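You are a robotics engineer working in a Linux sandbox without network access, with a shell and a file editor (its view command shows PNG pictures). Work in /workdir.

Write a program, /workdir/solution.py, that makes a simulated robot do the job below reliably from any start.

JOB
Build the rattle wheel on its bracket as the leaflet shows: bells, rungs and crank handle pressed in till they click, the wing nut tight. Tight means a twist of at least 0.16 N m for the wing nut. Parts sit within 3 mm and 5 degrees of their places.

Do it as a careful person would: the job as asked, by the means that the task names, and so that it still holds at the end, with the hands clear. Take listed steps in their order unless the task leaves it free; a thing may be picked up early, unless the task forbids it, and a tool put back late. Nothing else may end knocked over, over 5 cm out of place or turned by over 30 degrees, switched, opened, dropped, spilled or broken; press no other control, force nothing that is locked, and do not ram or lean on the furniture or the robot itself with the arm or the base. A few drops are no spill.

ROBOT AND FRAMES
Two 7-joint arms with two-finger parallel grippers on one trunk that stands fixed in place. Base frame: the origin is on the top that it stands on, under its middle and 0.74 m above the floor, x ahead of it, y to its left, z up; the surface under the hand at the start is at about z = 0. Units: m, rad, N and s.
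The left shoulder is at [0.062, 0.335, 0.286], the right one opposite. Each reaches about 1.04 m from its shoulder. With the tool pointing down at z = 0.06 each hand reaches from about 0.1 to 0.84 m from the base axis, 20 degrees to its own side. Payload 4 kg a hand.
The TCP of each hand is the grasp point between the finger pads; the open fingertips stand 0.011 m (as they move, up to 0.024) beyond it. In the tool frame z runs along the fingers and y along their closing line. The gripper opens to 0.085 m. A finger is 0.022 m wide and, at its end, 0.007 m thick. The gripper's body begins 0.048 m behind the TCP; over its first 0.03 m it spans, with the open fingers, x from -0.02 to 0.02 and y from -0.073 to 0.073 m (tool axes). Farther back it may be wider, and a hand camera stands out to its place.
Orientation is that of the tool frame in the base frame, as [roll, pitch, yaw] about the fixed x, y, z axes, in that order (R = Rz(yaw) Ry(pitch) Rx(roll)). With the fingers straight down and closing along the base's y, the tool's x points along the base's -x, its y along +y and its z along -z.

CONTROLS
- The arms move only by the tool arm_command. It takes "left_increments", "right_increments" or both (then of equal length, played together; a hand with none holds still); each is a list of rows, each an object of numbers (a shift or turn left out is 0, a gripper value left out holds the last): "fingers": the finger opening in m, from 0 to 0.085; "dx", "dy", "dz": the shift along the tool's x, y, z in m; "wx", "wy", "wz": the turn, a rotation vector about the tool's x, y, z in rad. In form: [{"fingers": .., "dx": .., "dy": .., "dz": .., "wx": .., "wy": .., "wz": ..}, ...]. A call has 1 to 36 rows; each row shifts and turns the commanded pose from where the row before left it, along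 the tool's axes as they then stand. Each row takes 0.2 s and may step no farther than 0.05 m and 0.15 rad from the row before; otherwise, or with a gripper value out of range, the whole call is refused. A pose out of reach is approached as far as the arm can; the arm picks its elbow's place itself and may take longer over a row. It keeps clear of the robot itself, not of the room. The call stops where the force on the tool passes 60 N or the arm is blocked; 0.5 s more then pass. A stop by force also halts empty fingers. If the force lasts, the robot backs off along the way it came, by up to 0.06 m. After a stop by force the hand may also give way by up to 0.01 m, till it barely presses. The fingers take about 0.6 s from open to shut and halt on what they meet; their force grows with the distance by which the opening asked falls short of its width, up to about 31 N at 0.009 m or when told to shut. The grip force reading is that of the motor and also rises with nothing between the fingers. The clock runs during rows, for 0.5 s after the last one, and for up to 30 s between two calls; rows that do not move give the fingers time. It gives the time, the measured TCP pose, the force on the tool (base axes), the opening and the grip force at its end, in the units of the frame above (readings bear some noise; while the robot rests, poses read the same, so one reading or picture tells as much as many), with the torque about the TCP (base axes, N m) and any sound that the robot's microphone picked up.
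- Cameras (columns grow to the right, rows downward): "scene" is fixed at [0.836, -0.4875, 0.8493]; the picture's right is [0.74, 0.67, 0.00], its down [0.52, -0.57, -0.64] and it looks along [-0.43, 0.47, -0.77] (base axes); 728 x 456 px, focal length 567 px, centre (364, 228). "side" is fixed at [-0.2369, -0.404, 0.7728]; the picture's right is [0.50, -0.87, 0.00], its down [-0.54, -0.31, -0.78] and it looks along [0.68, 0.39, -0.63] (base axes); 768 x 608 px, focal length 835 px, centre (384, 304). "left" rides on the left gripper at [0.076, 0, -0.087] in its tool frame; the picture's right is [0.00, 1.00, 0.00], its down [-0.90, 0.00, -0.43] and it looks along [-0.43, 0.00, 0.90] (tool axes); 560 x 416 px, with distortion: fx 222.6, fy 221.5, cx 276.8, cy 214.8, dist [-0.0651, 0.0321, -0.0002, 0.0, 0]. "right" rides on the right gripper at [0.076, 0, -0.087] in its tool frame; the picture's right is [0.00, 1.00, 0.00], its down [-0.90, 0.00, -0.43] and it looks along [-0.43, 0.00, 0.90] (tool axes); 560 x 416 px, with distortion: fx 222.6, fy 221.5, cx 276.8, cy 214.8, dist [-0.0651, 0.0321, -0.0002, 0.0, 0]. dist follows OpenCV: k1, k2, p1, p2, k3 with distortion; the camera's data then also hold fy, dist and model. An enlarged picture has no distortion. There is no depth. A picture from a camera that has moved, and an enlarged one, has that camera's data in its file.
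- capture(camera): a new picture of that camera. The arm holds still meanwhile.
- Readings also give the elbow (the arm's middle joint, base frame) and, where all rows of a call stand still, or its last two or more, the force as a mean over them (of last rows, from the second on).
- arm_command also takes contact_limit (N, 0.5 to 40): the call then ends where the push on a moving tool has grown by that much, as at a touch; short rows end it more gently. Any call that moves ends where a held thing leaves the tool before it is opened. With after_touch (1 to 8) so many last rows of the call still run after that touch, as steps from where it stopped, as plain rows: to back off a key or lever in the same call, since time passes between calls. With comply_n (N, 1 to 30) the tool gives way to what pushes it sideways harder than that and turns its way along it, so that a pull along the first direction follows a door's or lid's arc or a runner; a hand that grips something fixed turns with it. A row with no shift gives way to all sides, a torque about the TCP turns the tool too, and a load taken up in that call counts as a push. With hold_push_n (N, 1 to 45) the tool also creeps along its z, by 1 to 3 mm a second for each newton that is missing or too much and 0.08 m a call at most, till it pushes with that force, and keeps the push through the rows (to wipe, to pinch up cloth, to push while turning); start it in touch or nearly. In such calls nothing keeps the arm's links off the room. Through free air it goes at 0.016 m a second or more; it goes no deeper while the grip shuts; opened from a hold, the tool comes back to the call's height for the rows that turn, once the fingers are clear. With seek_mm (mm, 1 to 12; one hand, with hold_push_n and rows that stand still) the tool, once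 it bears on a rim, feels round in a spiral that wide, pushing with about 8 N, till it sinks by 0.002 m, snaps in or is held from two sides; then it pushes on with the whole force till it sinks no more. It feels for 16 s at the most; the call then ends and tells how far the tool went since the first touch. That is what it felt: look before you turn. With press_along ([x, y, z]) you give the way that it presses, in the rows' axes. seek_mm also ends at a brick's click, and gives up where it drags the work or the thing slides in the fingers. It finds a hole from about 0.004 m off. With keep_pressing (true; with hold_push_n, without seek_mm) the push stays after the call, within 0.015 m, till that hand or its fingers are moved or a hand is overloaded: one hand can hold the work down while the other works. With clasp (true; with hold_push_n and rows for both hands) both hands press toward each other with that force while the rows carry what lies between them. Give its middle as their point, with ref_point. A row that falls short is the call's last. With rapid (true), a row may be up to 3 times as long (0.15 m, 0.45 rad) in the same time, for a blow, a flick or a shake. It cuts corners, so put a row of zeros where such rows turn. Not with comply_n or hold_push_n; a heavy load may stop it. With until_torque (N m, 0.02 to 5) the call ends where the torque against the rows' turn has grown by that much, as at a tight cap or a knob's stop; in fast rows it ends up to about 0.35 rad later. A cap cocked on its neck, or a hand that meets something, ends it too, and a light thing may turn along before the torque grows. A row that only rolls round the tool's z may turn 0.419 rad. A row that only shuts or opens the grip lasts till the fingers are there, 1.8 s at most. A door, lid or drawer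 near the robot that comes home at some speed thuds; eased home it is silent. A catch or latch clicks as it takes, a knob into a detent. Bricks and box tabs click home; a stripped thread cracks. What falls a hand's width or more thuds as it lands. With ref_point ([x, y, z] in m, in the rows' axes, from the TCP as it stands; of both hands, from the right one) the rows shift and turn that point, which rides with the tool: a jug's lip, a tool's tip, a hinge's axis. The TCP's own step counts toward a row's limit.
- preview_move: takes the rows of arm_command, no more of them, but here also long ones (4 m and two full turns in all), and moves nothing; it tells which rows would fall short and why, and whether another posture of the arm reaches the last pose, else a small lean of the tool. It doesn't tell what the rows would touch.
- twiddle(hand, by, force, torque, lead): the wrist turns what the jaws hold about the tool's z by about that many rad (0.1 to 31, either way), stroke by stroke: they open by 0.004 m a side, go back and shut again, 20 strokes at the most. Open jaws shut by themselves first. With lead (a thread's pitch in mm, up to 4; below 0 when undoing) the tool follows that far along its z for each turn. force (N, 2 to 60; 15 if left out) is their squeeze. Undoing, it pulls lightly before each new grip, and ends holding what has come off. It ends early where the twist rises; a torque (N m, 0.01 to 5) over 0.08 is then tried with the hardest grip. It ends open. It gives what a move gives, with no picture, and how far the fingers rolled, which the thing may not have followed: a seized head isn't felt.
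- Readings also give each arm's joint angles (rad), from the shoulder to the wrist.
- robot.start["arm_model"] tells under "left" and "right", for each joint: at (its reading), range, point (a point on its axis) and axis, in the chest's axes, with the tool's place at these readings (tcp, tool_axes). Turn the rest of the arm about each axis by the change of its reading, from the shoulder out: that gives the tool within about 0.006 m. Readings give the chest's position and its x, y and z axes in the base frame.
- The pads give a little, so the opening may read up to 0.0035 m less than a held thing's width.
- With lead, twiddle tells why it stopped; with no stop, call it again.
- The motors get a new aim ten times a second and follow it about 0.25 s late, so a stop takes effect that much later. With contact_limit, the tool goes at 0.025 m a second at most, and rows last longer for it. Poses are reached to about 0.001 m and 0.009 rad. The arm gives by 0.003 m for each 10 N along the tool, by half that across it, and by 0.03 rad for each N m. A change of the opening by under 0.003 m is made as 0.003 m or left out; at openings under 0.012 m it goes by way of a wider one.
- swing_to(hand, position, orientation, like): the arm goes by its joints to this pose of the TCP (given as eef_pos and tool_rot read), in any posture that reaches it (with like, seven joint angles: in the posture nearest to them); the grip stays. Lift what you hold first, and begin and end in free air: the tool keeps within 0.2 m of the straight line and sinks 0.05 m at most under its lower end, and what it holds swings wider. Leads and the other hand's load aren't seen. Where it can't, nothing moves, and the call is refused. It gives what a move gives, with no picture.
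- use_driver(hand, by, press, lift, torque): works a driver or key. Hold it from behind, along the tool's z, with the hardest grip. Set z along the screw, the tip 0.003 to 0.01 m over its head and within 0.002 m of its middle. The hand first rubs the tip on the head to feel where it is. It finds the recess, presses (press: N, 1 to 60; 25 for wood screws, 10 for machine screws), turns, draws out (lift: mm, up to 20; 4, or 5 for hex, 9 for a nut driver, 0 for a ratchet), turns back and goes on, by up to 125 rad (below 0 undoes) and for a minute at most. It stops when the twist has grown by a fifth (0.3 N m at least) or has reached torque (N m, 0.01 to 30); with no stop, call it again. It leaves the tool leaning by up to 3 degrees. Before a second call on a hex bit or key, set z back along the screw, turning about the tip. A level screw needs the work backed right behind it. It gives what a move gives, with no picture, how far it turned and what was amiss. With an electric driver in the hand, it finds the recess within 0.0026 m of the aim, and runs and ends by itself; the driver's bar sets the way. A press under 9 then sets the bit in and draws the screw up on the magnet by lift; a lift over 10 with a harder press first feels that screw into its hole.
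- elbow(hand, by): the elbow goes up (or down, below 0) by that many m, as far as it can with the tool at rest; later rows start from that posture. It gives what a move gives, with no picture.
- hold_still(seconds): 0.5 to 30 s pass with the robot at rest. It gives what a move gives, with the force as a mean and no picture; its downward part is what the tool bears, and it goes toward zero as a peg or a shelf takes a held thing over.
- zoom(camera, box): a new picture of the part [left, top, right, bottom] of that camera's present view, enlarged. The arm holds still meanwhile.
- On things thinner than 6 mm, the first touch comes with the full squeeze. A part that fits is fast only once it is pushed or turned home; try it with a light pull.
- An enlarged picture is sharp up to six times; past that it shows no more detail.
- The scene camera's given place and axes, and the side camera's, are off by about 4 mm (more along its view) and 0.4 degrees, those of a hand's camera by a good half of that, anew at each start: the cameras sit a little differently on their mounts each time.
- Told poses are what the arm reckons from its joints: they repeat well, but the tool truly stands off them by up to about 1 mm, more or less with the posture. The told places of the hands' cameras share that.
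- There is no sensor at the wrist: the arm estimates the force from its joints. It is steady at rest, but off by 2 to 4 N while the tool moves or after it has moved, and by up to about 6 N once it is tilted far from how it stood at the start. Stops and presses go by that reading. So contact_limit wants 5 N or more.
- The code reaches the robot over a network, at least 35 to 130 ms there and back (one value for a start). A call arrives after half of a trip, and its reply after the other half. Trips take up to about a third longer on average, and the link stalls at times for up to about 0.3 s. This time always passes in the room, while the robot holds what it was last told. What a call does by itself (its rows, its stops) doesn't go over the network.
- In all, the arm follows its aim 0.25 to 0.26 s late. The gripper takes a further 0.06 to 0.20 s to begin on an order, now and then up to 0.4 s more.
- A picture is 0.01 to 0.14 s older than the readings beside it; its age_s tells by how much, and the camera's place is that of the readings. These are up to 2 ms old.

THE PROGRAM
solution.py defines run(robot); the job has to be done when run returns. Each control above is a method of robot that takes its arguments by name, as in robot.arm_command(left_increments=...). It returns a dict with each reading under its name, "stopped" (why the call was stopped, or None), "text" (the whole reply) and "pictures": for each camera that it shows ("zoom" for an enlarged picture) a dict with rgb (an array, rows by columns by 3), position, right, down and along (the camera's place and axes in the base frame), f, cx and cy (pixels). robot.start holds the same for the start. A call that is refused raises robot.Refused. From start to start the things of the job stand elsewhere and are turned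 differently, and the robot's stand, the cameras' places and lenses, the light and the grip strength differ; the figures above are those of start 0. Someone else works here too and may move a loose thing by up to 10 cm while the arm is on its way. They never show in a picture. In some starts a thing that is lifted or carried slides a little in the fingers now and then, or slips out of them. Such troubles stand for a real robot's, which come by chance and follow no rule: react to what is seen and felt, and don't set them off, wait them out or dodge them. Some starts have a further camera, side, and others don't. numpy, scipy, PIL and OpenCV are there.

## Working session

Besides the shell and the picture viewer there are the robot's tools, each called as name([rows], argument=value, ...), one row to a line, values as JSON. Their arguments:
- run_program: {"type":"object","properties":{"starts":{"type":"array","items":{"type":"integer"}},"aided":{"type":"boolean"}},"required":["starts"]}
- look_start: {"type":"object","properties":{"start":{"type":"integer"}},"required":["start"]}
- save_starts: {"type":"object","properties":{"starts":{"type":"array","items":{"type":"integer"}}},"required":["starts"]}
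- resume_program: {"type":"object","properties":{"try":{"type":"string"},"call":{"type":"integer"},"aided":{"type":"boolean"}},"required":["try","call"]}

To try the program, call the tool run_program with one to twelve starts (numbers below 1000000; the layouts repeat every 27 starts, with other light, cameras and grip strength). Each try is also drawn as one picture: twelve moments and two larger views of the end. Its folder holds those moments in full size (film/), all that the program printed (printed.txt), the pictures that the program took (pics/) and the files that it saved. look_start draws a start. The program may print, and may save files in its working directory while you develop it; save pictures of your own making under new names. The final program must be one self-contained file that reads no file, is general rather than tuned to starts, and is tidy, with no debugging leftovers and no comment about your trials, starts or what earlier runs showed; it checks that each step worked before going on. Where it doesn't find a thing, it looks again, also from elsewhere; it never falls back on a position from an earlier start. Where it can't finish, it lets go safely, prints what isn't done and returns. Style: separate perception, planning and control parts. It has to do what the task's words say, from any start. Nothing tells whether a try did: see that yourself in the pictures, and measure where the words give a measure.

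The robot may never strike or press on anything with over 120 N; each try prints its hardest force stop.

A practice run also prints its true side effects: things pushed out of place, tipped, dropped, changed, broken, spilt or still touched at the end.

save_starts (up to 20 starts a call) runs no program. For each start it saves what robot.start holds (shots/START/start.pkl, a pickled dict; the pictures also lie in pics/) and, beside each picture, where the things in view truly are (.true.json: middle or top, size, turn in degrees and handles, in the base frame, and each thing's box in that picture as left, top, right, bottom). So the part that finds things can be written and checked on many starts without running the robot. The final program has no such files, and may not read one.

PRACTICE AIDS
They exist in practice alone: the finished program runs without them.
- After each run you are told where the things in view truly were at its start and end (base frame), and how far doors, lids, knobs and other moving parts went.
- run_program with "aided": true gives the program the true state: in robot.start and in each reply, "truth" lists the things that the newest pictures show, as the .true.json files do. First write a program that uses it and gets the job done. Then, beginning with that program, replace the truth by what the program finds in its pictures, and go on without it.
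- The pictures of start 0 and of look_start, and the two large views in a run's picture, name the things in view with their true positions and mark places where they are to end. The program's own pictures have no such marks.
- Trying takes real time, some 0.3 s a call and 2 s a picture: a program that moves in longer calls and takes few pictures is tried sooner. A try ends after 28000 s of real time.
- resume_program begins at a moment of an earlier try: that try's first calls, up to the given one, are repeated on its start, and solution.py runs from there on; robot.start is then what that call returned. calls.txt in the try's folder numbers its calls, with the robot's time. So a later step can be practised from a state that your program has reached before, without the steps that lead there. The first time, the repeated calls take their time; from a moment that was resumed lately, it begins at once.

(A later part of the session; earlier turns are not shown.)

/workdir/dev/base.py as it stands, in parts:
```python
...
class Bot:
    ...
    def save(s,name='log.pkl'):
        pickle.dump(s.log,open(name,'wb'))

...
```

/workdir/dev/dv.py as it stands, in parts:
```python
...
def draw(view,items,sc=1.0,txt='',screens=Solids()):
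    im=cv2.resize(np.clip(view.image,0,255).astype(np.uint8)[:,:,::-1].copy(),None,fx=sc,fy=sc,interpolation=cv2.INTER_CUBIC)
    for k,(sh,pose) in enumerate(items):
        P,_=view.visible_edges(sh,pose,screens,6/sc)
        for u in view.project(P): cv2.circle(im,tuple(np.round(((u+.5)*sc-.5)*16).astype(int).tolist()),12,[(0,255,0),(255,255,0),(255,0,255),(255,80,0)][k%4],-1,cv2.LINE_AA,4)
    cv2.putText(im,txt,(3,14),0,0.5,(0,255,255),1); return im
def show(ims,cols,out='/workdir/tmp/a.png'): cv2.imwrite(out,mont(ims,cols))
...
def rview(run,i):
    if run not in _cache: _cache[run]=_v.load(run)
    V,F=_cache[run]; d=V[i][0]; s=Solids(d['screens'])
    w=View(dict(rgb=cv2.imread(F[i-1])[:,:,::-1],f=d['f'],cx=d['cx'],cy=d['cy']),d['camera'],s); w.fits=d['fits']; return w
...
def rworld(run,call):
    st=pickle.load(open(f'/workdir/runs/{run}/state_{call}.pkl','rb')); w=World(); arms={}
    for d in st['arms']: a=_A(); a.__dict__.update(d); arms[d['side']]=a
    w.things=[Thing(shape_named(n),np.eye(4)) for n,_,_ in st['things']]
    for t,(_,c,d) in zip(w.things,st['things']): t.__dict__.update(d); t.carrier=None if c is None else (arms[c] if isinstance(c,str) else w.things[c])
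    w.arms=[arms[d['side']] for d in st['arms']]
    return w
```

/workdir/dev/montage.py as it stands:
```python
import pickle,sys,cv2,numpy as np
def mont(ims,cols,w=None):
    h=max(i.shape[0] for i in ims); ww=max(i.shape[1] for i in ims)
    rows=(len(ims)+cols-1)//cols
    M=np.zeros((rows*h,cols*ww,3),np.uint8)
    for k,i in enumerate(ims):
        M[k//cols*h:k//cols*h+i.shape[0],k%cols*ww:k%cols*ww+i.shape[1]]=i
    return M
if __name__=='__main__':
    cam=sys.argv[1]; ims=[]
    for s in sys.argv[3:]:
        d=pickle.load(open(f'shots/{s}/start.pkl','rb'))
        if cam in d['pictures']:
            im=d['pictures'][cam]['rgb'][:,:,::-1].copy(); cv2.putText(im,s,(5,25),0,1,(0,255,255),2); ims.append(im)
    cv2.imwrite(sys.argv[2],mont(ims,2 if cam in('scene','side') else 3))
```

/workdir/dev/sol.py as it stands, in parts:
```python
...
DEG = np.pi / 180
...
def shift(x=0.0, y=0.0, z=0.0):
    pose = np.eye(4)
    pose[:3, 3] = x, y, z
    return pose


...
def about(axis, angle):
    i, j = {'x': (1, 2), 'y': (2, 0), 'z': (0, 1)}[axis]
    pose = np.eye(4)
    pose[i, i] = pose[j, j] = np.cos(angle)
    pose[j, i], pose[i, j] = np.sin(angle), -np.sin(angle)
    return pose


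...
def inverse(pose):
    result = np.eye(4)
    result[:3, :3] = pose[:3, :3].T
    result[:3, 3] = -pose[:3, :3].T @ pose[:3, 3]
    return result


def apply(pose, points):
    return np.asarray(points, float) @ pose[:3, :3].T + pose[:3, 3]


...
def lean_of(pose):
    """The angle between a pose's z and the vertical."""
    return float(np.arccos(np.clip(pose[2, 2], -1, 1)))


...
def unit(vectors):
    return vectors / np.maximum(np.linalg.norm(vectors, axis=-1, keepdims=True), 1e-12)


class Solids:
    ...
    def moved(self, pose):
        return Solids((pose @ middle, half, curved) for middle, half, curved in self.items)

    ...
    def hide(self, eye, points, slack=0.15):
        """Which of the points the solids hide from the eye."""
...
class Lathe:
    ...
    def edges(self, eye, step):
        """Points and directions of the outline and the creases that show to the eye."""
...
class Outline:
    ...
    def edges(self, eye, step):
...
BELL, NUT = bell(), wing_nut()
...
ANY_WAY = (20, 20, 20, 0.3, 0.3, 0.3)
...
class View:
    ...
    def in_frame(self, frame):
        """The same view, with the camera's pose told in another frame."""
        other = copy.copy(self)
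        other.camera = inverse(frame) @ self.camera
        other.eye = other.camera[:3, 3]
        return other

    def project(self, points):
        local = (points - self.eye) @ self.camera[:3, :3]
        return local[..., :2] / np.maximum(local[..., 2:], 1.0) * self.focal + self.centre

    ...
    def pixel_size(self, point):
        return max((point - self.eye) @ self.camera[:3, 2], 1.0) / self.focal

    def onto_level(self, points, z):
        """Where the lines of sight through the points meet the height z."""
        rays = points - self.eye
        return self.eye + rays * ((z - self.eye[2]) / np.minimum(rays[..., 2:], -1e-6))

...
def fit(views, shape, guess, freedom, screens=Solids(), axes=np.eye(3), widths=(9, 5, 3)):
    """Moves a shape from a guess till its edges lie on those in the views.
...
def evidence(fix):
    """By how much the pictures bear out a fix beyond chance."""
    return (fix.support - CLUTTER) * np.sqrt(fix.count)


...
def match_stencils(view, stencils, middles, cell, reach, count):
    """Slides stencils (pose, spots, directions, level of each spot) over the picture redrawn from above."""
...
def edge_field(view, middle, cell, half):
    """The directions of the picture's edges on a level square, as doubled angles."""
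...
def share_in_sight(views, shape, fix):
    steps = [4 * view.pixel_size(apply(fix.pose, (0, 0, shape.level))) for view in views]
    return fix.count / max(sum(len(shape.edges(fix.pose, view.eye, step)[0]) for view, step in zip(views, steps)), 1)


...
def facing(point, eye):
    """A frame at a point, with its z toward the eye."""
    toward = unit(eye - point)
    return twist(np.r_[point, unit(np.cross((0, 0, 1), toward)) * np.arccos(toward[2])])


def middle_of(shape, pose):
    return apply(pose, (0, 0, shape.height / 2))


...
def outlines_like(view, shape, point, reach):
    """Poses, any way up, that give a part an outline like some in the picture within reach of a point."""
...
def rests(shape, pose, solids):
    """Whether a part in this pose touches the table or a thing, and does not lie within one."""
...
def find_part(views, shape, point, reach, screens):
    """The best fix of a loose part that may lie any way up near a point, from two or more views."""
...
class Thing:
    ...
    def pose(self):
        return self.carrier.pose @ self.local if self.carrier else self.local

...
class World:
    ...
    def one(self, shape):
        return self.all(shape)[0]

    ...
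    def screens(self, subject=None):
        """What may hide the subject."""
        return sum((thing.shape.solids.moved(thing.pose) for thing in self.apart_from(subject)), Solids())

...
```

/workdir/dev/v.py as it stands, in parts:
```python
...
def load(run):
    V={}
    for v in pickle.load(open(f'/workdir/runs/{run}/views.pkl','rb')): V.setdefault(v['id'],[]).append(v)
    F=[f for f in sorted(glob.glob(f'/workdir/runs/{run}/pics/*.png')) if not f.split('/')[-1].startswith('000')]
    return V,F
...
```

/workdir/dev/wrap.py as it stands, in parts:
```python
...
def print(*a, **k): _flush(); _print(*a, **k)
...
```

View /workdir/tmp/a.png

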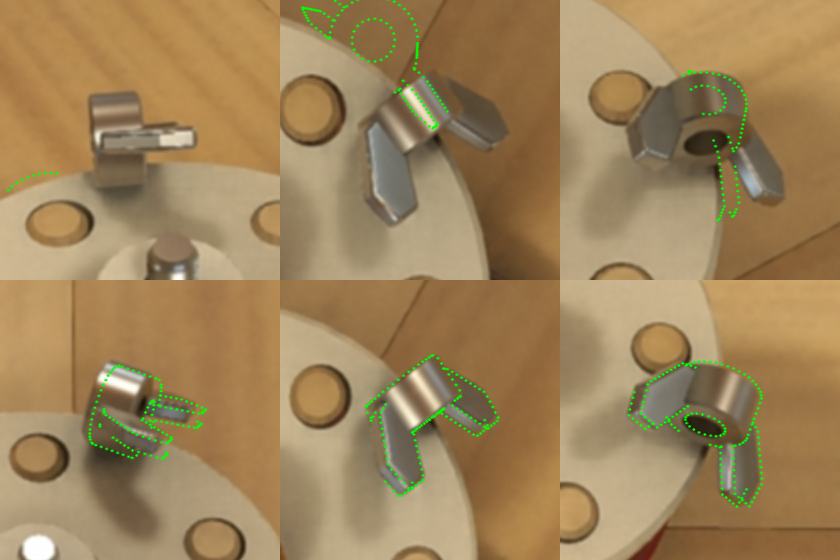

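```bash
cd /workdir && cat > tmp/t.py <<'E'
import sys; sys.path.insert(0,'/workdir/dev')
from dv import *
w=rworld('039_start14',364); w.one(NUT).astray=True; S=w.screens()
V=[rview('042_start14',i) for i in (4,5,6,7,8,9)]
try: P=np.load('tmp/P.npy')
except Exception: P=find_part(V[:3],NUT,np.array((701,-15,138.)),50,S).pose; np.save('tmp/P.npy',P)
f=fit(V[3:],NUT,P,ANY_WAY,S); print(middle_of(NUT,f.pose),lean_of(f.pose)/DEG,f.support,f.count,rests(NUT,f.pose,S),share_in_sight(V[3:],NUT,f))
ims=[]
for v in V:
    g=fit([v],NUT,f.pose,(2,2,2,.02,.02,.02),S); print(g.support,g.count,middle_of(NUT,g.pose)-middle_of(NUT,f.pose))
    u=v.project(middle_of(NUT,g.pose)[None])[0].astype(int)*3; im=draw(v,[(NUT,g.pose)],3.0,'',S)
    ims.append(cv2.copyMakeBorder(im,180,180,180,180,cv2.BORDER_CONSTANT)[max(0,u[1]):u[1]+360,max(0,u[0]):u[0]+360])
show(ims,3)
for v in V[3:]:
    ps=outlines_like(v,NUT,np.array((733,-30,107.)),50)
    al=[fit([v],NUT,p,ANY_WAY,widths=(6,3)) for p in ps]
    o=sorted(al,key=evidence,reverse=True)
    def miss(p): 
        a=v.project(middle_of(NUT,p)[None])[0]-v.project(middle_of(NUT,f.pose)[None])[0]; return np.linalg.norm(a), np.arccos(np.clip(p[:3,2]@f.pose[:3,2],-1,1))/DEG
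    print([ (round(evidence(x),1),*np.round(miss(x.pose)).astype(int).tolist()) for x in o[:12]])
    print('   raw', [tuple(np.round(miss(p)).astype(int).tolist()) for p in ps if miss(p)[0]<25])
E
python3 tmp/t.py
```

```text
[750.91 -36.02 105.02] 89.83681998218583 0.7618280516416 343 True 0.6792079207920793
0.7122228989867702 102 [1.23 1.21 0.57]
0.76066478361992 100 [ 0.19 -0.24  0.02]
0.8019606028758911 103 [-0.52 -0.22 -0.74]
0.7457328495930934 109 [-0.5   0.27  0.45]
0.7241766529122433 121 [ 0.07  0.04 -0.44]
0.7891479186331782 114 [ 0.11  0.13 -0.24]
[(np.float64(1.2), 136, 94), (np.float64(0.9), 114, 3), (np.float64(0.7), 137, 121), (np.float64(0.6), 88, 50), (np.float64(0.6), 91, 54), (np.float64(0.5), 93, 84), (np.float64(0.4), 119, 164), (np.float64(0.4), 122, 54), (np.float64(0.1), 152, 110), (np.float64(0.1), 44, 97), (np.float64(0.0), 128, 88), (np.float64(-0.1), 88, 58)]
   raw [(15, 88)]
[(np.float64(0.7), 168, 47), (np.float64(0.6), 142, 3), (np.float64(0.3), 154, 160), (np.float64(0.2), 95, 104), (np.float64(-0.1), 165, 133), (np.float64(-0.2), 129, 56), (np.float64(-0.2), 78, 92), (np.float64(-0.3), 98, 81), (np.float64(-0.3), 149, 105), (np.float64(-0.3), 91, 98), (np.float64(-0.4), 120, 93), (np.float64(-0.4), 117, 103)]
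   raw [(24, 131)]
[(np.float64(1.3), 135, 118), (np.float64(0.6), 20, 174), (np.float64(0.5), 144, 142), (np.float64(0.3), 8, 38), (np.float64(-0.2), 135, 61), (np.float64(-0.2), 88, 80), (np.float64(-0.2), 159, 61), (np.float64(-0.3), 176, 93), (np.float64(-0.3), 1, 87), (np.float64(-0.3), 56, 105), (np.float64(-0.5), 92, 74), (np.float64(-0.5), 157, 143)]
   raw [(20, 173), (8, 40), (16, 89), (3, 90)]
```

View /workdir/tmp/a.png

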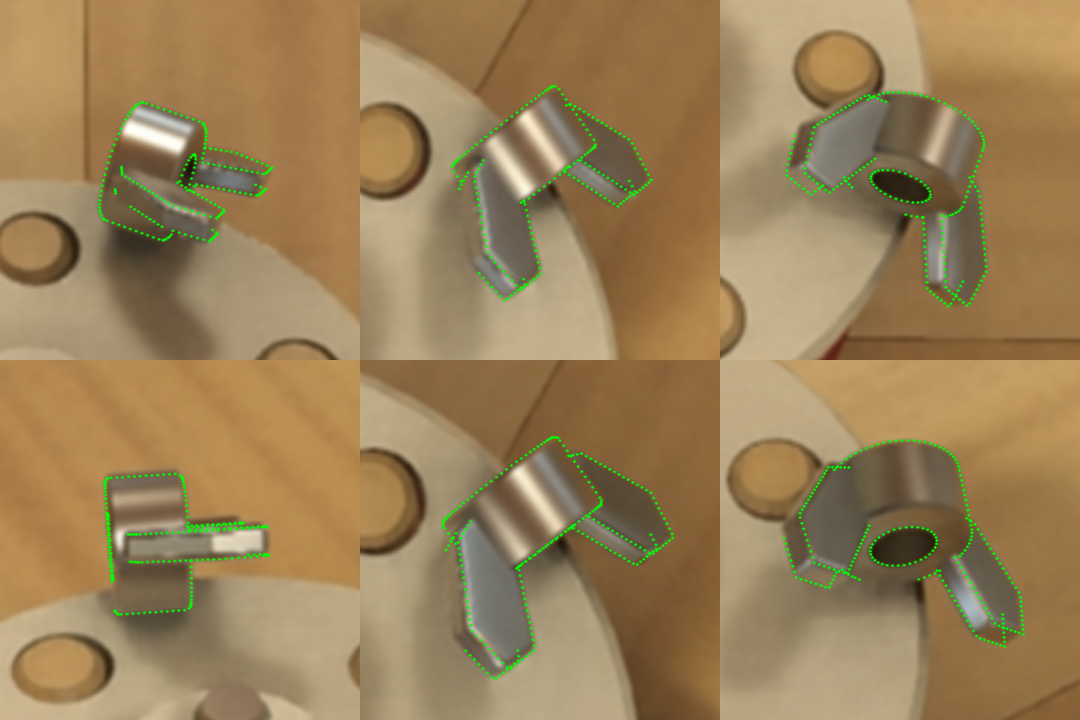

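```bash
cd /workdir && cat > tmp/t.py <<'E'
import sys; sys.path.insert(0,'/workdir/dev')
from dv import *
w=rworld('039_start14',364); w.one(NUT).astray=True; S=w.screens()
V=[rview('042_start14',i) for i in (7,8,9)]
P=fit(V,NUT,np.load('tmp/P.npy'),ANY_WAY,S).pose
print('spin',np.degrees(np.arctan2(P[2,1],-P[2,0])))
point=np.array((733,-30,107.)); shape=NUT; ims=[]
for view in V:
    frame=facing(point,view.eye); square=view.in_frame(frame)
    cell=max(view.pixel_size(point), np.hypot(shape.radius, shape.height / 2) / 28, 0.7)
    def score(att):
        pose=inverse(frame)@shift(*point)@att
        points,directions=shape.edges(pose,square.eye,1.5*cell); seen=~shape.solids.moved(pose).hide(square.eye,points)
        spots=square.onto_level(points[seen],0); along=unit(square.onto_level((points+0.01*directions)[seen],0)-spots)
        r=match_stencils(square,[(pose,spots,along,np.zeros(len(spots),int))],[np.zeros(3)],cell,50,3)
        return [(round(s,2),np.round(middle_of(shape,p)[:2]).tolist()) for s,p in r]
    R=P.copy(); R[:3,3]=0
    print('cell',cell,'true at',apply(inverse(frame),middle_of(NUT,P)))
    for d in (0,5,10,15): print(d,score(R@about('z',d*DEG)@shift(z=-9.5)), score(about('z',d*DEG)@R@shift(z=-9.5))[:1])
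    print('upright',score(shift(z=-9.5)))
    F=edge_field(square,np.zeros(3),cell,100); m=np.linalg.norm(F,axis=2); ims.append(cv2.resize(np.dstack([np.clip(m*300,0,255).astype(np.uint8)]*3),None,fx=2,fy=2))
show(ims,3)
E
python3 tmp/t.py
```

```text
spin 51.117335038959794
cell 0.7620210104768523 true at [ 11.62  -2.51 -14.82]
0 [(0.35, [9.0, -2.0]), (0.31, [-24.0, 18.0]), (0.31, [-26.0, 18.0])] [(0.35, [9.0, -2.0])]
5 [(0.29, [11.0, -3.0]), (0.28, [-22.0, 17.0]), (0.28, [-27.0, 18.0])] [(0.34, [8.0, -2.0])]
10 [(0.28, [-24.0, 17.0]), (0.28, [-27.0, 18.0]), (0.27, [-21.0, 16.0])] [(0.29, [-27.0, 18.0])]
15 [(0.28, [-25.0, 18.0]), (0.27, [-22.0, 17.0]), (0.25, [-31.0, 20.0])] [(0.28, [-28.0, 18.0])]
upright [(0.18, [-28.0, 24.0]), (0.17, [26.0, 13.0]), (0.16, [27.0, 18.0])]
cell 0.7620210104768523 true at [17.93 -6.01 -1.77]
0 [(0.29, [17.0, -5.0]), (0.25, [-27.0, 19.0]), (0.23, [-30.0, 21.0])] [(0.29, [17.0, -5.0])]
5 [(0.27, [17.0, -5.0]), (0.25, [-28.0, 20.0]), (0.19, [11.0, -3.0])] [(0.26, [-27.0, 19.0])]
10 [(0.28, [16.0, -5.0]), (0.26, [-28.0, 20.0]), (0.18, [-18.0, 17.0])] [(0.25, [-27.0, 20.0])]
15 [(0.28, [15.0, -5.0]), (0.27, [-27.0, 19.0]), (0.19, [-9.0, 25.0])] [(0.25, [-35.0, 21.0])]
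upright [(0.4, [37.0, -27.0]), (0.4, [34.0, -34.0]), (0.39, [38.0, 44.0])]
cell 0.7620210104768523 true at [17.14 -7.42 -3.48]
0 [(0.32, [17.0, -8.0]), (0.14, [4.0, -15.0]), (0.14, [-29.0, 15.0])] [(0.32, [17.0, -8.0])]
5 [(0.25, [17.0, -8.0]), (0.18, [5.0, -15.0]), (0.14, [-27.0, 14.0])] [(0.32, [17.0, -8.0])]
10 [(0.19, [7.0, -14.0]), (0.18, [17.0, -8.0]), (0.14, [40.0, -14.0])] [(0.27, [17.0, -8.0])]
15 [(0.21, [7.0, -14.0]), (0.15, [-25.0, 17.0]), (0.15, [20.0, -8.0])] [(0.23, [17.0, -8.0])]
upright [(0.2, [-41.0, 10.0]), (0.18, [-10.0, -27.0]), (0.16, [22.0, 17.0])]
```

View /workdir/tmp/a.png

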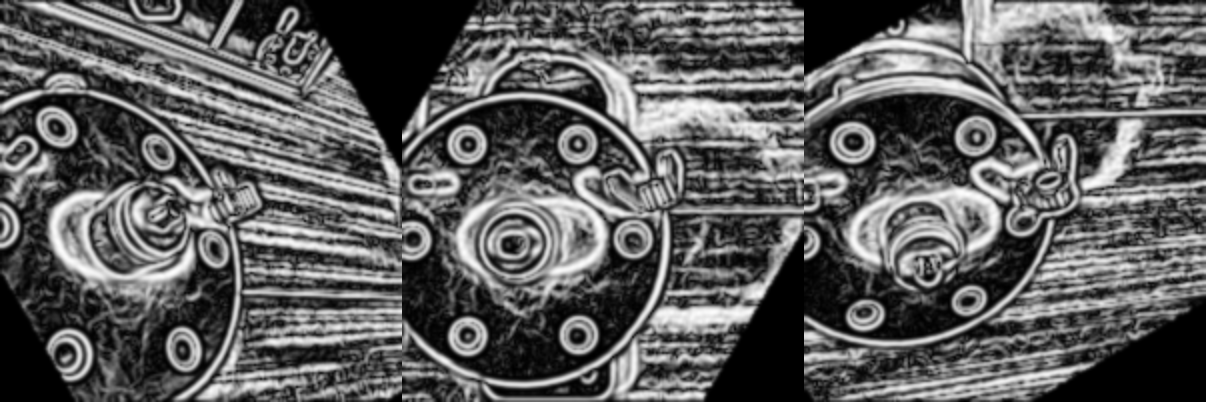

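```bash
cd /workdir; wc -l src/*.py; ls runs | tail -20; cat dev/build.sh; cat dev/wrap.py
```

```text
   251 src/10_geometry.py
   145 src/20_models.py
   329 src/30_perception.py
   170 src/35_search.py
    93 src/40_world.py
   479 src/50_planning.py
   229 src/60_control.py
   364 src/70_observer.py
   162 src/80_handler.py
   430 src/90_job.py
  2652 total
032_start40
033_start55
033_start56
033_start58
033_start61
033_start63
033_start66
034_start55
035_start63
036_start56
037_start61
038_start14
038_start15
038_start16
039_start14
039_start41
040_start14
041_start14
042_start14
043_start14
#!/bin/bash
# build.sh [experiment file]: concatenates the parts; dev/sol.py is the plain program for offline use
cd /workdir; cat src/*.py > dev/sol.py
if [ -n "$1" ]; then cat dev/sol.py "$@" > solution.py; else cp dev/sol.py solution.py; fi


# ---------------- dev wrapper (not part of the final program) ----------------
import sys, os, pickle, time, traceback, copyreg, json
np.set_printoptions(precision=2, suppress=True, linewidth=200)
_G = globals()
def _x(p): return '(%.1f %.1f %.1f y%.1f l%.1f)' % (*p[:3, 3], yaw_of(p) / DEG, lean_of(p) / DEG)
def _t(p): return '(%.1f %.1f %.1f h%.0f t%.1f)' % (*p[:3, 3], wrap(heading_of(p)) / DEG, np.sign(p[2, 0]) * (180 - lean_of(p) / DEG))
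class _Proxy:
    def __init__(s, robot, n0=0):
        s._r, s.start, s.Refused, s.n, s.last, s.truth = robot, robot.start, robot.Refused, n0, robot.start, None
        s.pic = 0; s.drop = None; s._w = None
    def __getattr__(s, name):
        f = getattr(s._r, name)
        def call(**kw):
            s.n += 1
            if s.n > _G.get('CAP', 1300): raise SystemError('call cap')
            dropped = False
            if name == 'arm_command' and s.drop is not None:
                key = [k for k in kw if k.endswith('increments')][0]; rows = [dict(x) for x in kw[key]]
                i = min(int(s.drop[0] * len(rows)), len(rows) - 1); rows[i]['fingers'] = min(0.085, s.drop[1])
                rows = (rows + [{'dz': 0.0}] * 4)[:i + 3]; rows[-1]['fingers'] = 0.0; rows[-1].update({k: 0.0 for k in rows[-1] if k != 'fingers'})
                kw[key] = (rows + [{'dz': 0.0}])[:36]; s.drop = None; dropped = True
            try: r = f(**kw)
            except s.Refused as e: s.n -= 1; print('  refused', name, str(e)[:80]); raise
            if dropped: r['stopped'] = 'DROPPED: the held thing left the tool'
            s.truth = r.get('truth', s.truth)
            if 'pictures' in r and r['pictures']:
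                s.pic += 1
                for p in r['pictures'].values(): p['_id'] = s.pic
                w = [t for t in r.get('truth') or [] if 'disc' in t['name'] and t['centre'][2] > 0.05 and t['centre'][2] < 0.105]
                if w and name == 'zoom' and [t['yaw'] for t in w] != getattr(s, '_w', None): s._w = [t['yaw'] for t in w]; print('      true wheel', ' '.join('%s %.0f' % (t['name'][:3], t['yaw'] + 30) for t in w))
            if 'clock' in r:
                s.last = r
                h = kw.get('hand') or ('left' if 'left_increments' in kw else 'right')
                rows = kw.get(h + '_increments', [])
                p = shift(*np.array(r[h + '_eef_pos']) * 1e3); p[:3, :3] = Rotation.from_euler('xyz', r[h + '_tool_rot']).as_matrix()
                extra = [l[:150] for l in r['text'].split('\n') if not l.startswith(('left_', 'right_', 'right joints', 'left joints', 'chest', 'clock', 'stopped'))]
                opt = ' '.join('%s=%s' % (k[:7], v) for k, v in kw.items() if not k.endswith('increments') and k not in ('press_along', 'hand', 'position', 'orientation', 'like'))
                q = r[h + '_joint angles']
                print('  #%d %.0fs %s%s %s n%d %s F%s Tz%.2f g%.1f q3 %.2f q5 %.2f q7 %.2f %s %s' % (s.n, r['clock'], h[0], '' if name == 'arm_command' else ' ' + name, _t(p), len(rows), opt, r[h + '_ft_force'], r[h + '_torque'][2], r[h + '_finger_gap'] * 1e3, q[2], q[4], q[6], (r['stopped'] or '')[:110], extra or ''))
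            return r
        return call
def _shape_by_name(n): return next(v for v in _G.values() if isinstance(v, Shape) and v.name == n and v is not FULL_HOLDER)
def _state(job, full=False):
    th = job.world.things
    def cid(t): return None if t.carrier is None else (th.index(t.carrier) if isinstance(t.carrier, Thing) else t.carrier.side)
    plain = lambda o, skip: {k: v for k, v in o.__dict__.items() if k not in skip and isinstance(v, (np.ndarray, int, float, str, bool, tuple, type(None)))and not isinstance(v, (Fix, Transfer))}
    return dict(things=[(t.shape.name, cid(t), plain(t, ())) for t in th], left=len(job.steps), n=job.robot.n, job=plain(job, ()), cleared=job.cleared, part=None if job.part is None else th.index(job.part), failed=[t.failed for t in th],
                overviews={k: ([(v.image.round().astype(np.uint8), v.camera, v.screens.items, v.focal, v.centre) for v in vs], ps) for k, (vs, ps) in job.overviews.items()} if full else {},
                arms=[(dict(a.__dict__, robot=None, held=None, sounds=None)) for a in job.arms])
def _restore(job, st):
    job.world.things = [Thing(_shape_by_name(n), np.eye(4)) for n, _, _ in st['things']]
    by = {a.side: a for a in job.arms}; job.arms = [by[a['side']] for a in st['arms']]
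    for a, d in zip(job.arms, st['arms']): a.__dict__.update(dict(d, robot=job.robot, sounds=job.sounds))
    for t, (_, c, d) in zip(job.world.things, st['things']):
        t.__dict__.update(d); t.carrier = None if c is None else (by[c] if isinstance(c, str) else job.world.things[c])
    job.__dict__.update(st['job']); job.steps = job.steps[len(job.steps) - st['left']:]
    job.cleared = st.get('cleared', []); job.part = None if st.get('part') is None else job.world.things[st['part']]
    for t, f in zip(job.world.things, st.get('failed', [])): t.failed = f
    for k, (vs, ps) in st.get('overviews', {}).items():
        job.overviews[k] = Overview([View(dict(rgb=i, f=f, cx=c[0] + .5, cy=c[1] + .5), cam, Solids(s)) for i, cam, s, f, c in vs], ps)
        if k != 'fixed': job.latest_overview = job.overviews[k].views[0]
_VIEWS = []
_view_init = View.__init__
def _vi(self, picture, camera=None, screens=Solids()):
    _view_init(self, picture, camera, screens); self.id = picture.get('_id', 0); self.fits = []
    _VIEWS.append(dict(id=self.id, camera=self.camera, screens=screens.items, f=picture['f'], cx=picture['cx'], cy=picture['cy'], fits=self.fits))
View.__init__ = _vi
_depth = [0]
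_pend = []
_print = print
def _flush():
    if _pend:
        b = max(_pend, key=lambda x: x[1]); n = len(_pend); first = _pend[0][1]; _pend.clear(); _print(b[2] + (' best of %d, first %.2f' % (n, first) if n > 1 else ''))
def print(*a, **k): _flush(); _print(*a, **k)
def _fitline(key, s, line):
    if _pend and _pend[0][0] != key: _flush()
    _pend.append((key, s, line))
def _trace(name):
    f = _G[name]
    def g(*a, **k):
        _depth[0] += 1; t = time.time()
        try: r = f(*a, **k)
        finally: _depth[0] -= 1
        if _depth[0] == 0:
            dt = ' %.1fs' % (time.time() - t) if time.time() - t > .5 else ''
            if name == 'find_part': print('    find_part %s pic%s at %s -> %s sup %.2f n%d ev %.1f%s' % (a[1].name, [v.id for v in a[0]], np.round(a[2]), _x(r.pose), r.support, r.count, evidence(r), dt)); _truth(_JOB[0], a[1].name, r.pose if r.count else shift(*a[2]))
            elif isinstance(r, Fix):
                vs = a[0] if isinstance(a[0], list) else [a[0]]
                d = untwist(inverse(a[2]) @ r.pose)
                _fitline((name, a[1].name, vs[0].id), r.support, '    %s %s pic%s %s sup %.2f n%d d%s%s' % (name, a[1].name, [v.id for v in vs], _x(r.pose), r.support, r.count, np.round(d * [1, 1, 1, 1 / DEG, 1 / DEG, 1 / DEG], 1), dt))
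                scr = k.get('screens', next((x for x in a if isinstance(x, Solids)), Solids()))
                for v in vs: v.fits.append(dict(name=a[1].name, guess=a[2], pose=r.pose, support=r.support, screens=scr.items, pts=v.project(v.visible_edges(a[1], r.pose, scr, 6)[0])))
            elif isinstance(r, Transfer): print('    %s cost %.2f %s pick %s place %s w%.0f%s' % (name, r.cost, r.arm.side, _t(a[2].pose @ r.grasp), _t(r.goal @ r.grasp), r.width, dt))
            elif name == 'leads': print('    leads', np.round(r).tolist(), dt)
            elif name == 'find_on_table': print('    find', a[1].name, [('%.2f' % s, _x(p)) for s, p in r[:1]], ['%.2f' % s for s, p in r[1:4]], dt)
            elif name == 'calibrate_mount': print('    mount', r[0][:3, 3] - CAMERA_MOUNT[:3, 3], untwist(inverse(CAMERA_MOUNT) @ r[0])[3:] * 1e3, _x(r[1]))
            elif r is None or dt: print('    %s -> %s%s' % (name, 'None' if r is None else 'ok', dt))
        return r
    _G[name] = g
for _n in ('fit', 'locate', 'find_on_table', 'turn_to_pegs', 'calibrate_mount', 'plan_transfer', 'plan_stance', 'plan_stroke', 'plan_rescue', 'plan_push', 'find_part', 'leads', 'turn_to_riders', 'plan_set_down', 'plan_views', 'come_to_rest') + tuple(_G.get('_MORE', ())): _trace(_n)
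def _truth(job, name, near):
    T = [t for t in job.robot.truth or [] if name in t['name']]
    for t in sorted(T, key=lambda t: np.linalg.norm(np.array(t['centre']) * 1e3 - near[:3, 3]))[:1]:
        print('      truth', t['name'], np.round(np.array(t['centre']) * 1e3), 'yaw', t.get('yaw'), 'tilt', t.get('tilt'))
class _Steps(list):
    def pop(s, i):
        r = list.pop(s, i); job = s.job
        print('== done', r[0], 'call', job.robot.n, 'left', len(s), 't', job.robot.last['clock'], 'real %.0f' % (time.time() - _T0))
        pickle.dump(_state(job), open('state_%d.pkl' % job.robot.n, 'wb'))
        return r
_T0 = time.time()
_lih = Handler.look_in_hand
def _lih2(self, f):
    r = _lih(self, f); part = self.arm.held; print('      in hand, expected', _x(part.pose)); _truth(self, part.shape.name, part.pose); return r
Handler.look_in_hand = _lih2
_real_run = run
_job_init = Job.__init__
_JOB = []
def _ji(self, robot):
    _job_init(self, robot); _JOB.append(self); self.steps = _Steps(self.steps); self.steps.job = self
Job.__init__ = _ji
def run(robot):
    out = sys.stdout; sys.stdout = open('out.txt', 'w', buffering=1)
    try:
        if 'RESUME' in _G:
            st = pickle.load(open('/workdir/runs/%s/state_%d.pkl' % RESUME, 'rb'))
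            rb = _Proxy(robot, st['n']); s0 = pickle.load(open('/workdir/shots/0/start.pkl', 'rb')); real = rb.start; rb.start = dict(s0, **{k: v for k, v in real.items() if k != 'pictures'})
            job = Job(rb); _restore(job, st); job.steps = _Steps(job.steps); job.steps.job = job
            if 'AT' in _G:
                rb.n = AT
                for a in job.arms: a.read(real); a.aim = a.pose; a.aim_is_sure = False
            for t in job.world.things:
                if isinstance(t.carrier, Arm): t.carrier.held = t
            (_G.get('experiment') or Job.work)(job)
        elif 'experiment' in _G: experiment(Job(_Proxy(robot)))
        else: _real_run(_Proxy(robot))
    except Exception: traceback.print_exc(file=sys.stdout)
    pickle.dump(_VIEWS, open('views.pkl', 'wb'))
    if _JOB: pickle.dump(_state(_JOB[0], True), open('state_%d.pkl' % _JOB[0].robot.n, 'wb'))
    sys.stdout = out
    L = open('out.txt').read().split('\n')
    print('\n'.join(l[:160] for l in L if not l.startswith(('  ', '== done')))[-300:]); print([l for l in L if l.startswith('== done')][-1:])
```

```bash
cd /workdir; cat src/35_search.py; cat tmp/t.py; cat dev/dv.py
```

```text
def facing(point, eye):
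    """A frame at a point, with its z toward the eye."""
    toward = unit(eye - point)
    return twist(np.r_[point, unit(np.cross((0, 0, 1), toward)) * np.arccos(toward[2])])


def middle_of(shape, pose):
    return apply(pose, (0, 0, shape.height / 2))


def attitudes(shape, fineness):
    """The ways that a loose part may be turned about its middle, in groups of like lean."""
    nut_spins = {0: [0], 50: [30, 90, 150], 90: [10, 40, 70, 110, 140, 170], 128: [55, 90, 125], 180: [0]}
    leans = {RUNG: (0, 20, 45, 70, 90), SPACER: (0, 30, 60, 90), WASHER: (0, 30, 60, 90), HUB: (0, 15, 30, 50),
             COVER: (0, 15, 30, 50), NUT: nut_spins}.get(shape, (0, 30, 60, 82, 110, 140, 180))
    for lean in leans:
        swing = 0.8 * shape.radius if shape is NUT else np.sin(lean * DEG) * max(shape.height / 2, 0.4 * shape.radius)
        yield [about('z', yaw) @ about('y', lean * DEG) @ about('z', spin * DEG) @ shift(z=-shape.height / 2)
               for yaw in np.linspace(0, TURN, int(TURN * swing / fineness) + 1, endpoint=False)
               for spin in (nut_spins[lean] if shape is NUT else [0])]


def outlines_like(view, shape, point, reach):
    """Poses, any way up, that give a part an outline like some in the picture within reach of a point."""
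    frame = facing(point, view.eye)
    square = view.in_frame(frame)
    cell = max(view.pixel_size(point), np.hypot(shape.radius, shape.height / 2) / 28, 0.7)
    poses = []
    for group in attitudes(shape, 3 * cell):
        stencils = []
        for attitude in group:
            pose = inverse(frame) @ shift(*point) @ attitude
            points, directions = shape.edges(pose, square.eye, 1.5 * cell)
            seen = ~shape.solids.moved(pose).hide(square.eye, points)
            spots = square.onto_level(points[seen], 0)
            along = unit(square.onto_level((points + 0.01 * directions)[seen], 0) - spots)
            stencils += [(shift(z=rise) @ pose, spots / (1 - rise / square.eye[2]), along, np.zeros(len(spots), int))
                         for rise in (-18, 0, 18, 36)]
        for _, pose in match_stencils(square, stencils, [np.zeros(3)], cell, reach, 8):
            aside = middle_of(shape, pose) * (1, 1, 0)
            swung = shift(*square.eye) @ facing(np.zeros(3), square.eye - aside) @ shift(*-square.eye)
            poses.append(frame @ swung @ shift(*-aside) @ pose)
    return poses


def rests(shape, pose, solids):
    """Whether a part in this pose touches the table or a thing, and does not lie within one."""
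    skin = shape.solids.surface(3.0)
    core = (skin - (0, 0, shape.height / 2)) * 0.75 + (0, 0, shape.height / 2)
    skin, core = apply(pose, skin), apply(pose, core[np.hypot(*core[:, :2].T) > 4.3])
    solids = solids + TABLE
    return solids.gaps(skin).min() < 3 and skin[:, 2].min() > -3 and (solids.gaps(core).min(0) < 0).mean() < 0.25


def find_part(views, shape, point, reach, screens):
    """The best fix of a loose part that may lie any way up near a point, from two or more views."""
    def glimpse(others, pose):
        return sum((EdgeProbe(view, shape, pose, screens, 5).match(pose, 5.0)[2] - CLUTTER).sum() for view in others)

    def merit(fix):
        lean = lean_of(fix.pose)
        steady = min(lean, abs(lean - LYING.get(shape, np.pi / 2))) < 6 * DEG
        plausible = share_in_sight(views, shape, fix) > 0.33 and rests(shape, fix.pose, screens)
        return evidence(fix) + 0.5 * steady if plausible else -np.inf

    fixes = [NO_FIX]
    for view in views:
        others = [other for other in views if other is not view]
        alone = [fit([view], shape, pose, ANY_WAY, widths=(6, 3)) for pose in outlines_like(view, shape, point, reach)]
        for fix in sorted(alone, key=evidence, reverse=True)[:12]:
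            sight = unit(view.eye - middle_of(shape, fix.pose))
            poses = [shift(*sight * rise) @ fix.pose for rise in range(-33, 34, 3)]
            poses = [pose for pose in poses if apply(pose, shape.cloud)[:, 2].min() > -6]
            if poses:
                fixes.append(fit(views, shape, max(poses, key=lambda pose: glimpse(others, pose)), ANY_WAY, screens))
    best = max(fixes, key=merit)
    if not np.isfinite(merit(best)) or not best.count:
        return NO_FIX
    pivot = shift(z=BALL if shape is BELL else shape.height / 2)
    if shape in PEGS:
        poses = [best.pose @ about('z', spin * DEG) for spin in range(10, 60, 10)]
    else:
        poses = [shift(*(best.pose @ pivot)[:3, 3]) @ attitude @ shift(z=shape.height / 2) @ inverse(pivot)
                 for group in attitudes(shape, 6) for attitude in group]
    likely = sorted(poses, key=lambda pose: -glimpse(views, pose))[:8]
    return max([best] + [fit(views, shape, pose, ANY_WAY, screens) for pose in likely], key=merit)


def come_to_rest(views, shape, pose, screens, levels):
    """A found pose made exact: upright if it is nearly so, and lying on a level if it nearly does."""
    if shape in TWO_ENDED and pose[2, 2] < 0:
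        pose = pose @ end_over_end(shape)
    if lean_of(pose) < 7 * DEG:
        guess = upright(*middle_of(shape, pose) - (0, 0, shape.height / 2), yaw_of(pose))
        pose = fit(views, shape, guess, (2, 2, 2, 0, 0, 0.1), screens, widths=(6, 3)).pose
    drop = min(apply(pose, shape.solids.surface(2.0))[:, 2].min() - np.array(levels), key=abs)
    return shift(z=-drop) @ pose if abs(drop) < 1.8 else pose


def first_hit(eye, ray, solids):
    """The point on a falling ray that lies just over the table or the first thing on it."""
    points = eye + np.outer((np.arange(140, 5, -3) - eye[2]) / min(ray[2], -1e-3), ray)
    hits = np.nonzero((solids + TABLE).gaps(points + (0, 0, -9), 3).min(0) < 0)[0]
    return points[hits[0] if len(hits) else -1]


def changes(before, after, solids):
    """Where two views from about the same place differ: (point, area)."""
    corners = after.size * np.array([(0.1, 0.1), (0.9, 0.1), (0.9, 0.9), (0.1, 0.9)])
    far = apply(after.camera, np.c_[(corners - after.centre) / after.focal, np.ones(4)] * 380)
    warp = cv2.getPerspectiveTransform(before.project(far).astype(np.float32), corners.astype(np.float32))
    old = cv2.warpPerspective(before.image, warp, tuple(map(int, after.size)), borderMode=cv2.BORDER_REPLICATE)
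    old *= np.median((after.image + 5) / (old + 5), axis=(0, 1))
    near = np.ones((3, 3), np.uint8)
    beyond = np.maximum(after.image - cv2.dilate(old, near), cv2.erode(old, near) - after.image)
    changed = (np.linalg.norm(np.maximum(beyond, 0), axis=2) > max(12, 4 * after.grain)).astype(np.uint8)
    count, labels = cv2.connectedComponents(cv2.dilate(changed, near, iterations=2))
    found = []
    for label in range(1, count):
        pixels = np.argwhere((labels == label) & (changed > 0))[:, ::-1]
        if len(pixels) > 3:
            ray = after.camera[:3, :3] @ np.r_[(pixels.mean(0) - after.centre) / after.focal, 1]
            point = first_hit(after.eye, ray, solids)
            found.append((point, len(pixels) * after.pixel_size(point) ** 2))
    return found


def bare_spots(view, middle, radius, screens):
    """Spots around a point where nothing but the table's wood shows within a radius, known things aside."""
    steps = np.arange(-42, 43) * 10.0
    grid = np.stack(np.meshgrid(steps, steps, [0.0]), -1)[:, :, 0] + middle * (1, 1, 0)
    points = grid.reshape(-1, 3)
    colours = view.colours(points) + 1
    known = screens.gaps(points, 12).min(0) < 12
    seen = view.holds(view.project(points)) & ~known & ~(screens + view.screens).hide(view.eye, points)
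    ratios = colours / np.median(colours[seen & (np.linalg.norm(points - middle, axis=1) < 180)], axis=0)
    bare = seen & (np.abs(np.log(ratios.mean(1))) < 0.55) & (np.ptp(np.log(ratios), axis=1) < 0.25)

    def share(marked, reach):
        disc_mask = cv2.getStructuringElement(cv2.MORPH_ELLIPSE, (2 * int(reach / 10) + 1,) * 2).astype(np.float32)
        return cv2.filter2D(marked.reshape(grid.shape[:2]).astype(np.float32), -1, disc_mask / disc_mask.sum(),
                            borderType=cv2.BORDER_CONSTANT)

    good = (share(bare, radius) > 0.93) & (share(bare | known, radius + 35) > 0.88)
    return list(grid[good])


def leads(befores, afters, shape, last_seen, solids, moved):
    """The points where a lost part may have come to rest, by what has changed; the likeliest first.

    Changes at solids that are known to have moved count for little.
    """
    size = shape.radius * max(shape.height, shape.radius)
    blobs = [(point, min(area / size, 1, 8 * size / area) * (0.15 if (moved.gaps(point[None]) < 14).any() else 1))
             for before, after in zip(befores, afters) for point, area in changes(before, after, solids)]
    points = []
    blobs = [blob for blob in blobs if np.linalg.norm((blob[0] - last_seen)[:2]) < 450]
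    while blobs and len(points) < 5:
        def score(blob):
            near = sum(weight for point, weight in blobs if np.linalg.norm(point - blob[0]) < 25)
            return (near + blob[1]) / (1 + (np.linalg.norm((blob[0] - last_seen)[:2]) / 200) ** 2)

        best = max(blobs, key=score)
        if score(best) < 0.1:
            break
        points.append(best[0])
        blobs = [blob for blob in blobs if np.linalg.norm(blob[0] - best[0]) > 30 + shape.radius / 2]
    return points


import sys; sys.path.insert(0,'/workdir/dev')
from dv import *
w=rworld('039_start14',364); w.one(NUT).astray=True; S=w.screens()
V=[rview('042_start14',i) for i in (7,8,9)]
P=fit(V,NUT,np.load('tmp/P.npy'),ANY_WAY,S).pose
print('spin',np.degrees(np.arctan2(P[2,1],-P[2,0])))
point=np.array((733,-30,107.)); shape=NUT; ims=[]
for view in V:
    frame=facing(point,view.eye); square=view.in_frame(frame)
    cell=max(view.pixel_size(point), np.hypot(shape.radius, shape.height / 2) / 28, 0.7)
    def score(att):
        pose=inverse(frame)@shift(*point)@att
        points,directions=shape.edges(pose,square.eye,1.5*cell); seen=~shape.solids.moved(pose).hide(square.eye,points)
        spots=square.onto_level(points[seen],0); along=unit(square.onto_level((points+0.01*directions)[seen],0)-spots)
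        r=match_stencils(square,[(pose,spots,along,np.zeros(len(spots),int))],[np.zeros(3)],cell,50,3)
        return [(round(s,2),np.round(middle_of(shape,p)[:2]).tolist()) for s,p in r]
    R=P.copy(); R[:3,3]=0
    print('cell',cell,'true at',apply(inverse(frame),middle_of(NUT,P)))
    for d in (0,5,10,15): print(d,score(R@about('z',d*DEG)@shift(z=-9.5)), score(about('z',d*DEG)@R@shift(z=-9.5))[:1])
    print('upright',score(shift(z=-9.5)))
    F=edge_field(square,np.zeros(3),cell,100); m=np.linalg.norm(F,axis=2); ims.append(cv2.resize(np.dstack([np.clip(m*300,0,255).astype(np.uint8)]*3),None,fx=2,fy=2))
show(ims,3)
"dev helpers"
import sys,pickle,json,glob,time,numpy as np,cv2
sys.path.insert(0,'/workdir/dev')
from sol import *
from montage import mont
np.set_printoptions(precision=2,suppress=True,linewidth=170)
def draw(view,items,sc=1.0,txt='',screens=Solids()):
    im=cv2.resize(np.clip(view.image,0,255).astype(np.uint8)[:,:,::-1].copy(),None,fx=sc,fy=sc,interpolation=cv2.INTER_CUBIC)
    for k,(sh,pose) in enumerate(items):
        P,_=view.visible_edges(sh,pose,screens,6/sc)
        for u in view.project(P): cv2.circle(im,tuple(np.round(((u+.5)*sc-.5)*16).astype(int).tolist()),12,[(0,255,0),(255,255,0),(255,0,255),(255,80,0)][k%4],-1,cv2.LINE_AA,4)
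    cv2.putText(im,txt,(3,14),0,0.5,(0,255,255),1); return im
def show(ims,cols,out='/workdir/tmp/a.png'): cv2.imwrite(out,mont(ims,cols))
def start(s): return pickle.load(open(f'/workdir/shots/{s}/start.pkl','rb'))
def truth(s): return sum([json.load(open(f))['things'] for f in glob.glob(f'/workdir/shots/{s}/pics/*.true.json')],[])
def oldview(l,cal=(0.3,2.5,2.5)):
    T=np.eye(4); T[:3,:3]=l['R']; T[:3,3]=l['p']*1e3
    v=View(l['pic'],T@shift(*cal)@CAMERA_MOUNT,fingers(l['gap']*1e3).moved(T)); v.tool=T; return v
def xyzy(p): return np.r_[p[:3,3],yaw_of(p)/DEG]
import sol as _sol, v as _v
_cache={}
def rview(run,i):
    if run not in _cache: _cache[run]=_v.load(run)
    V,F=_cache[run]; d=V[i][0]; s=Solids(d['screens'])
    w=View(dict(rgb=cv2.imread(F[i-1])[:,:,::-1],f=d['f'],cx=d['cx'],cy=d['cy']),d['camera'],s); w.fits=d['fits']; return w
def shape_named(n): return next(v for v in vars(_sol).values() if isinstance(v,Shape) and v.name==n and v is not FULL_HOLDER)
class _A: pass
def rworld(run,call):
    st=pickle.load(open(f'/workdir/runs/{run}/state_{call}.pkl','rb')); w=World(); arms={}
    for d in st['arms']: a=_A(); a.__dict__.update(d); arms[d['side']]=a
    w.things=[Thing(shape_named(n),np.eye(4)) for n,_,_ in st['things']]
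    for t,(_,c,d) in zip(w.things,st['things']): t.__dict__.update(d); t.carrier=None if c is None else (arms[c] if isinstance(c,str) else w.things[c])
    w.arms=[arms[d['side']] for d in st['arms']]
    return w
```

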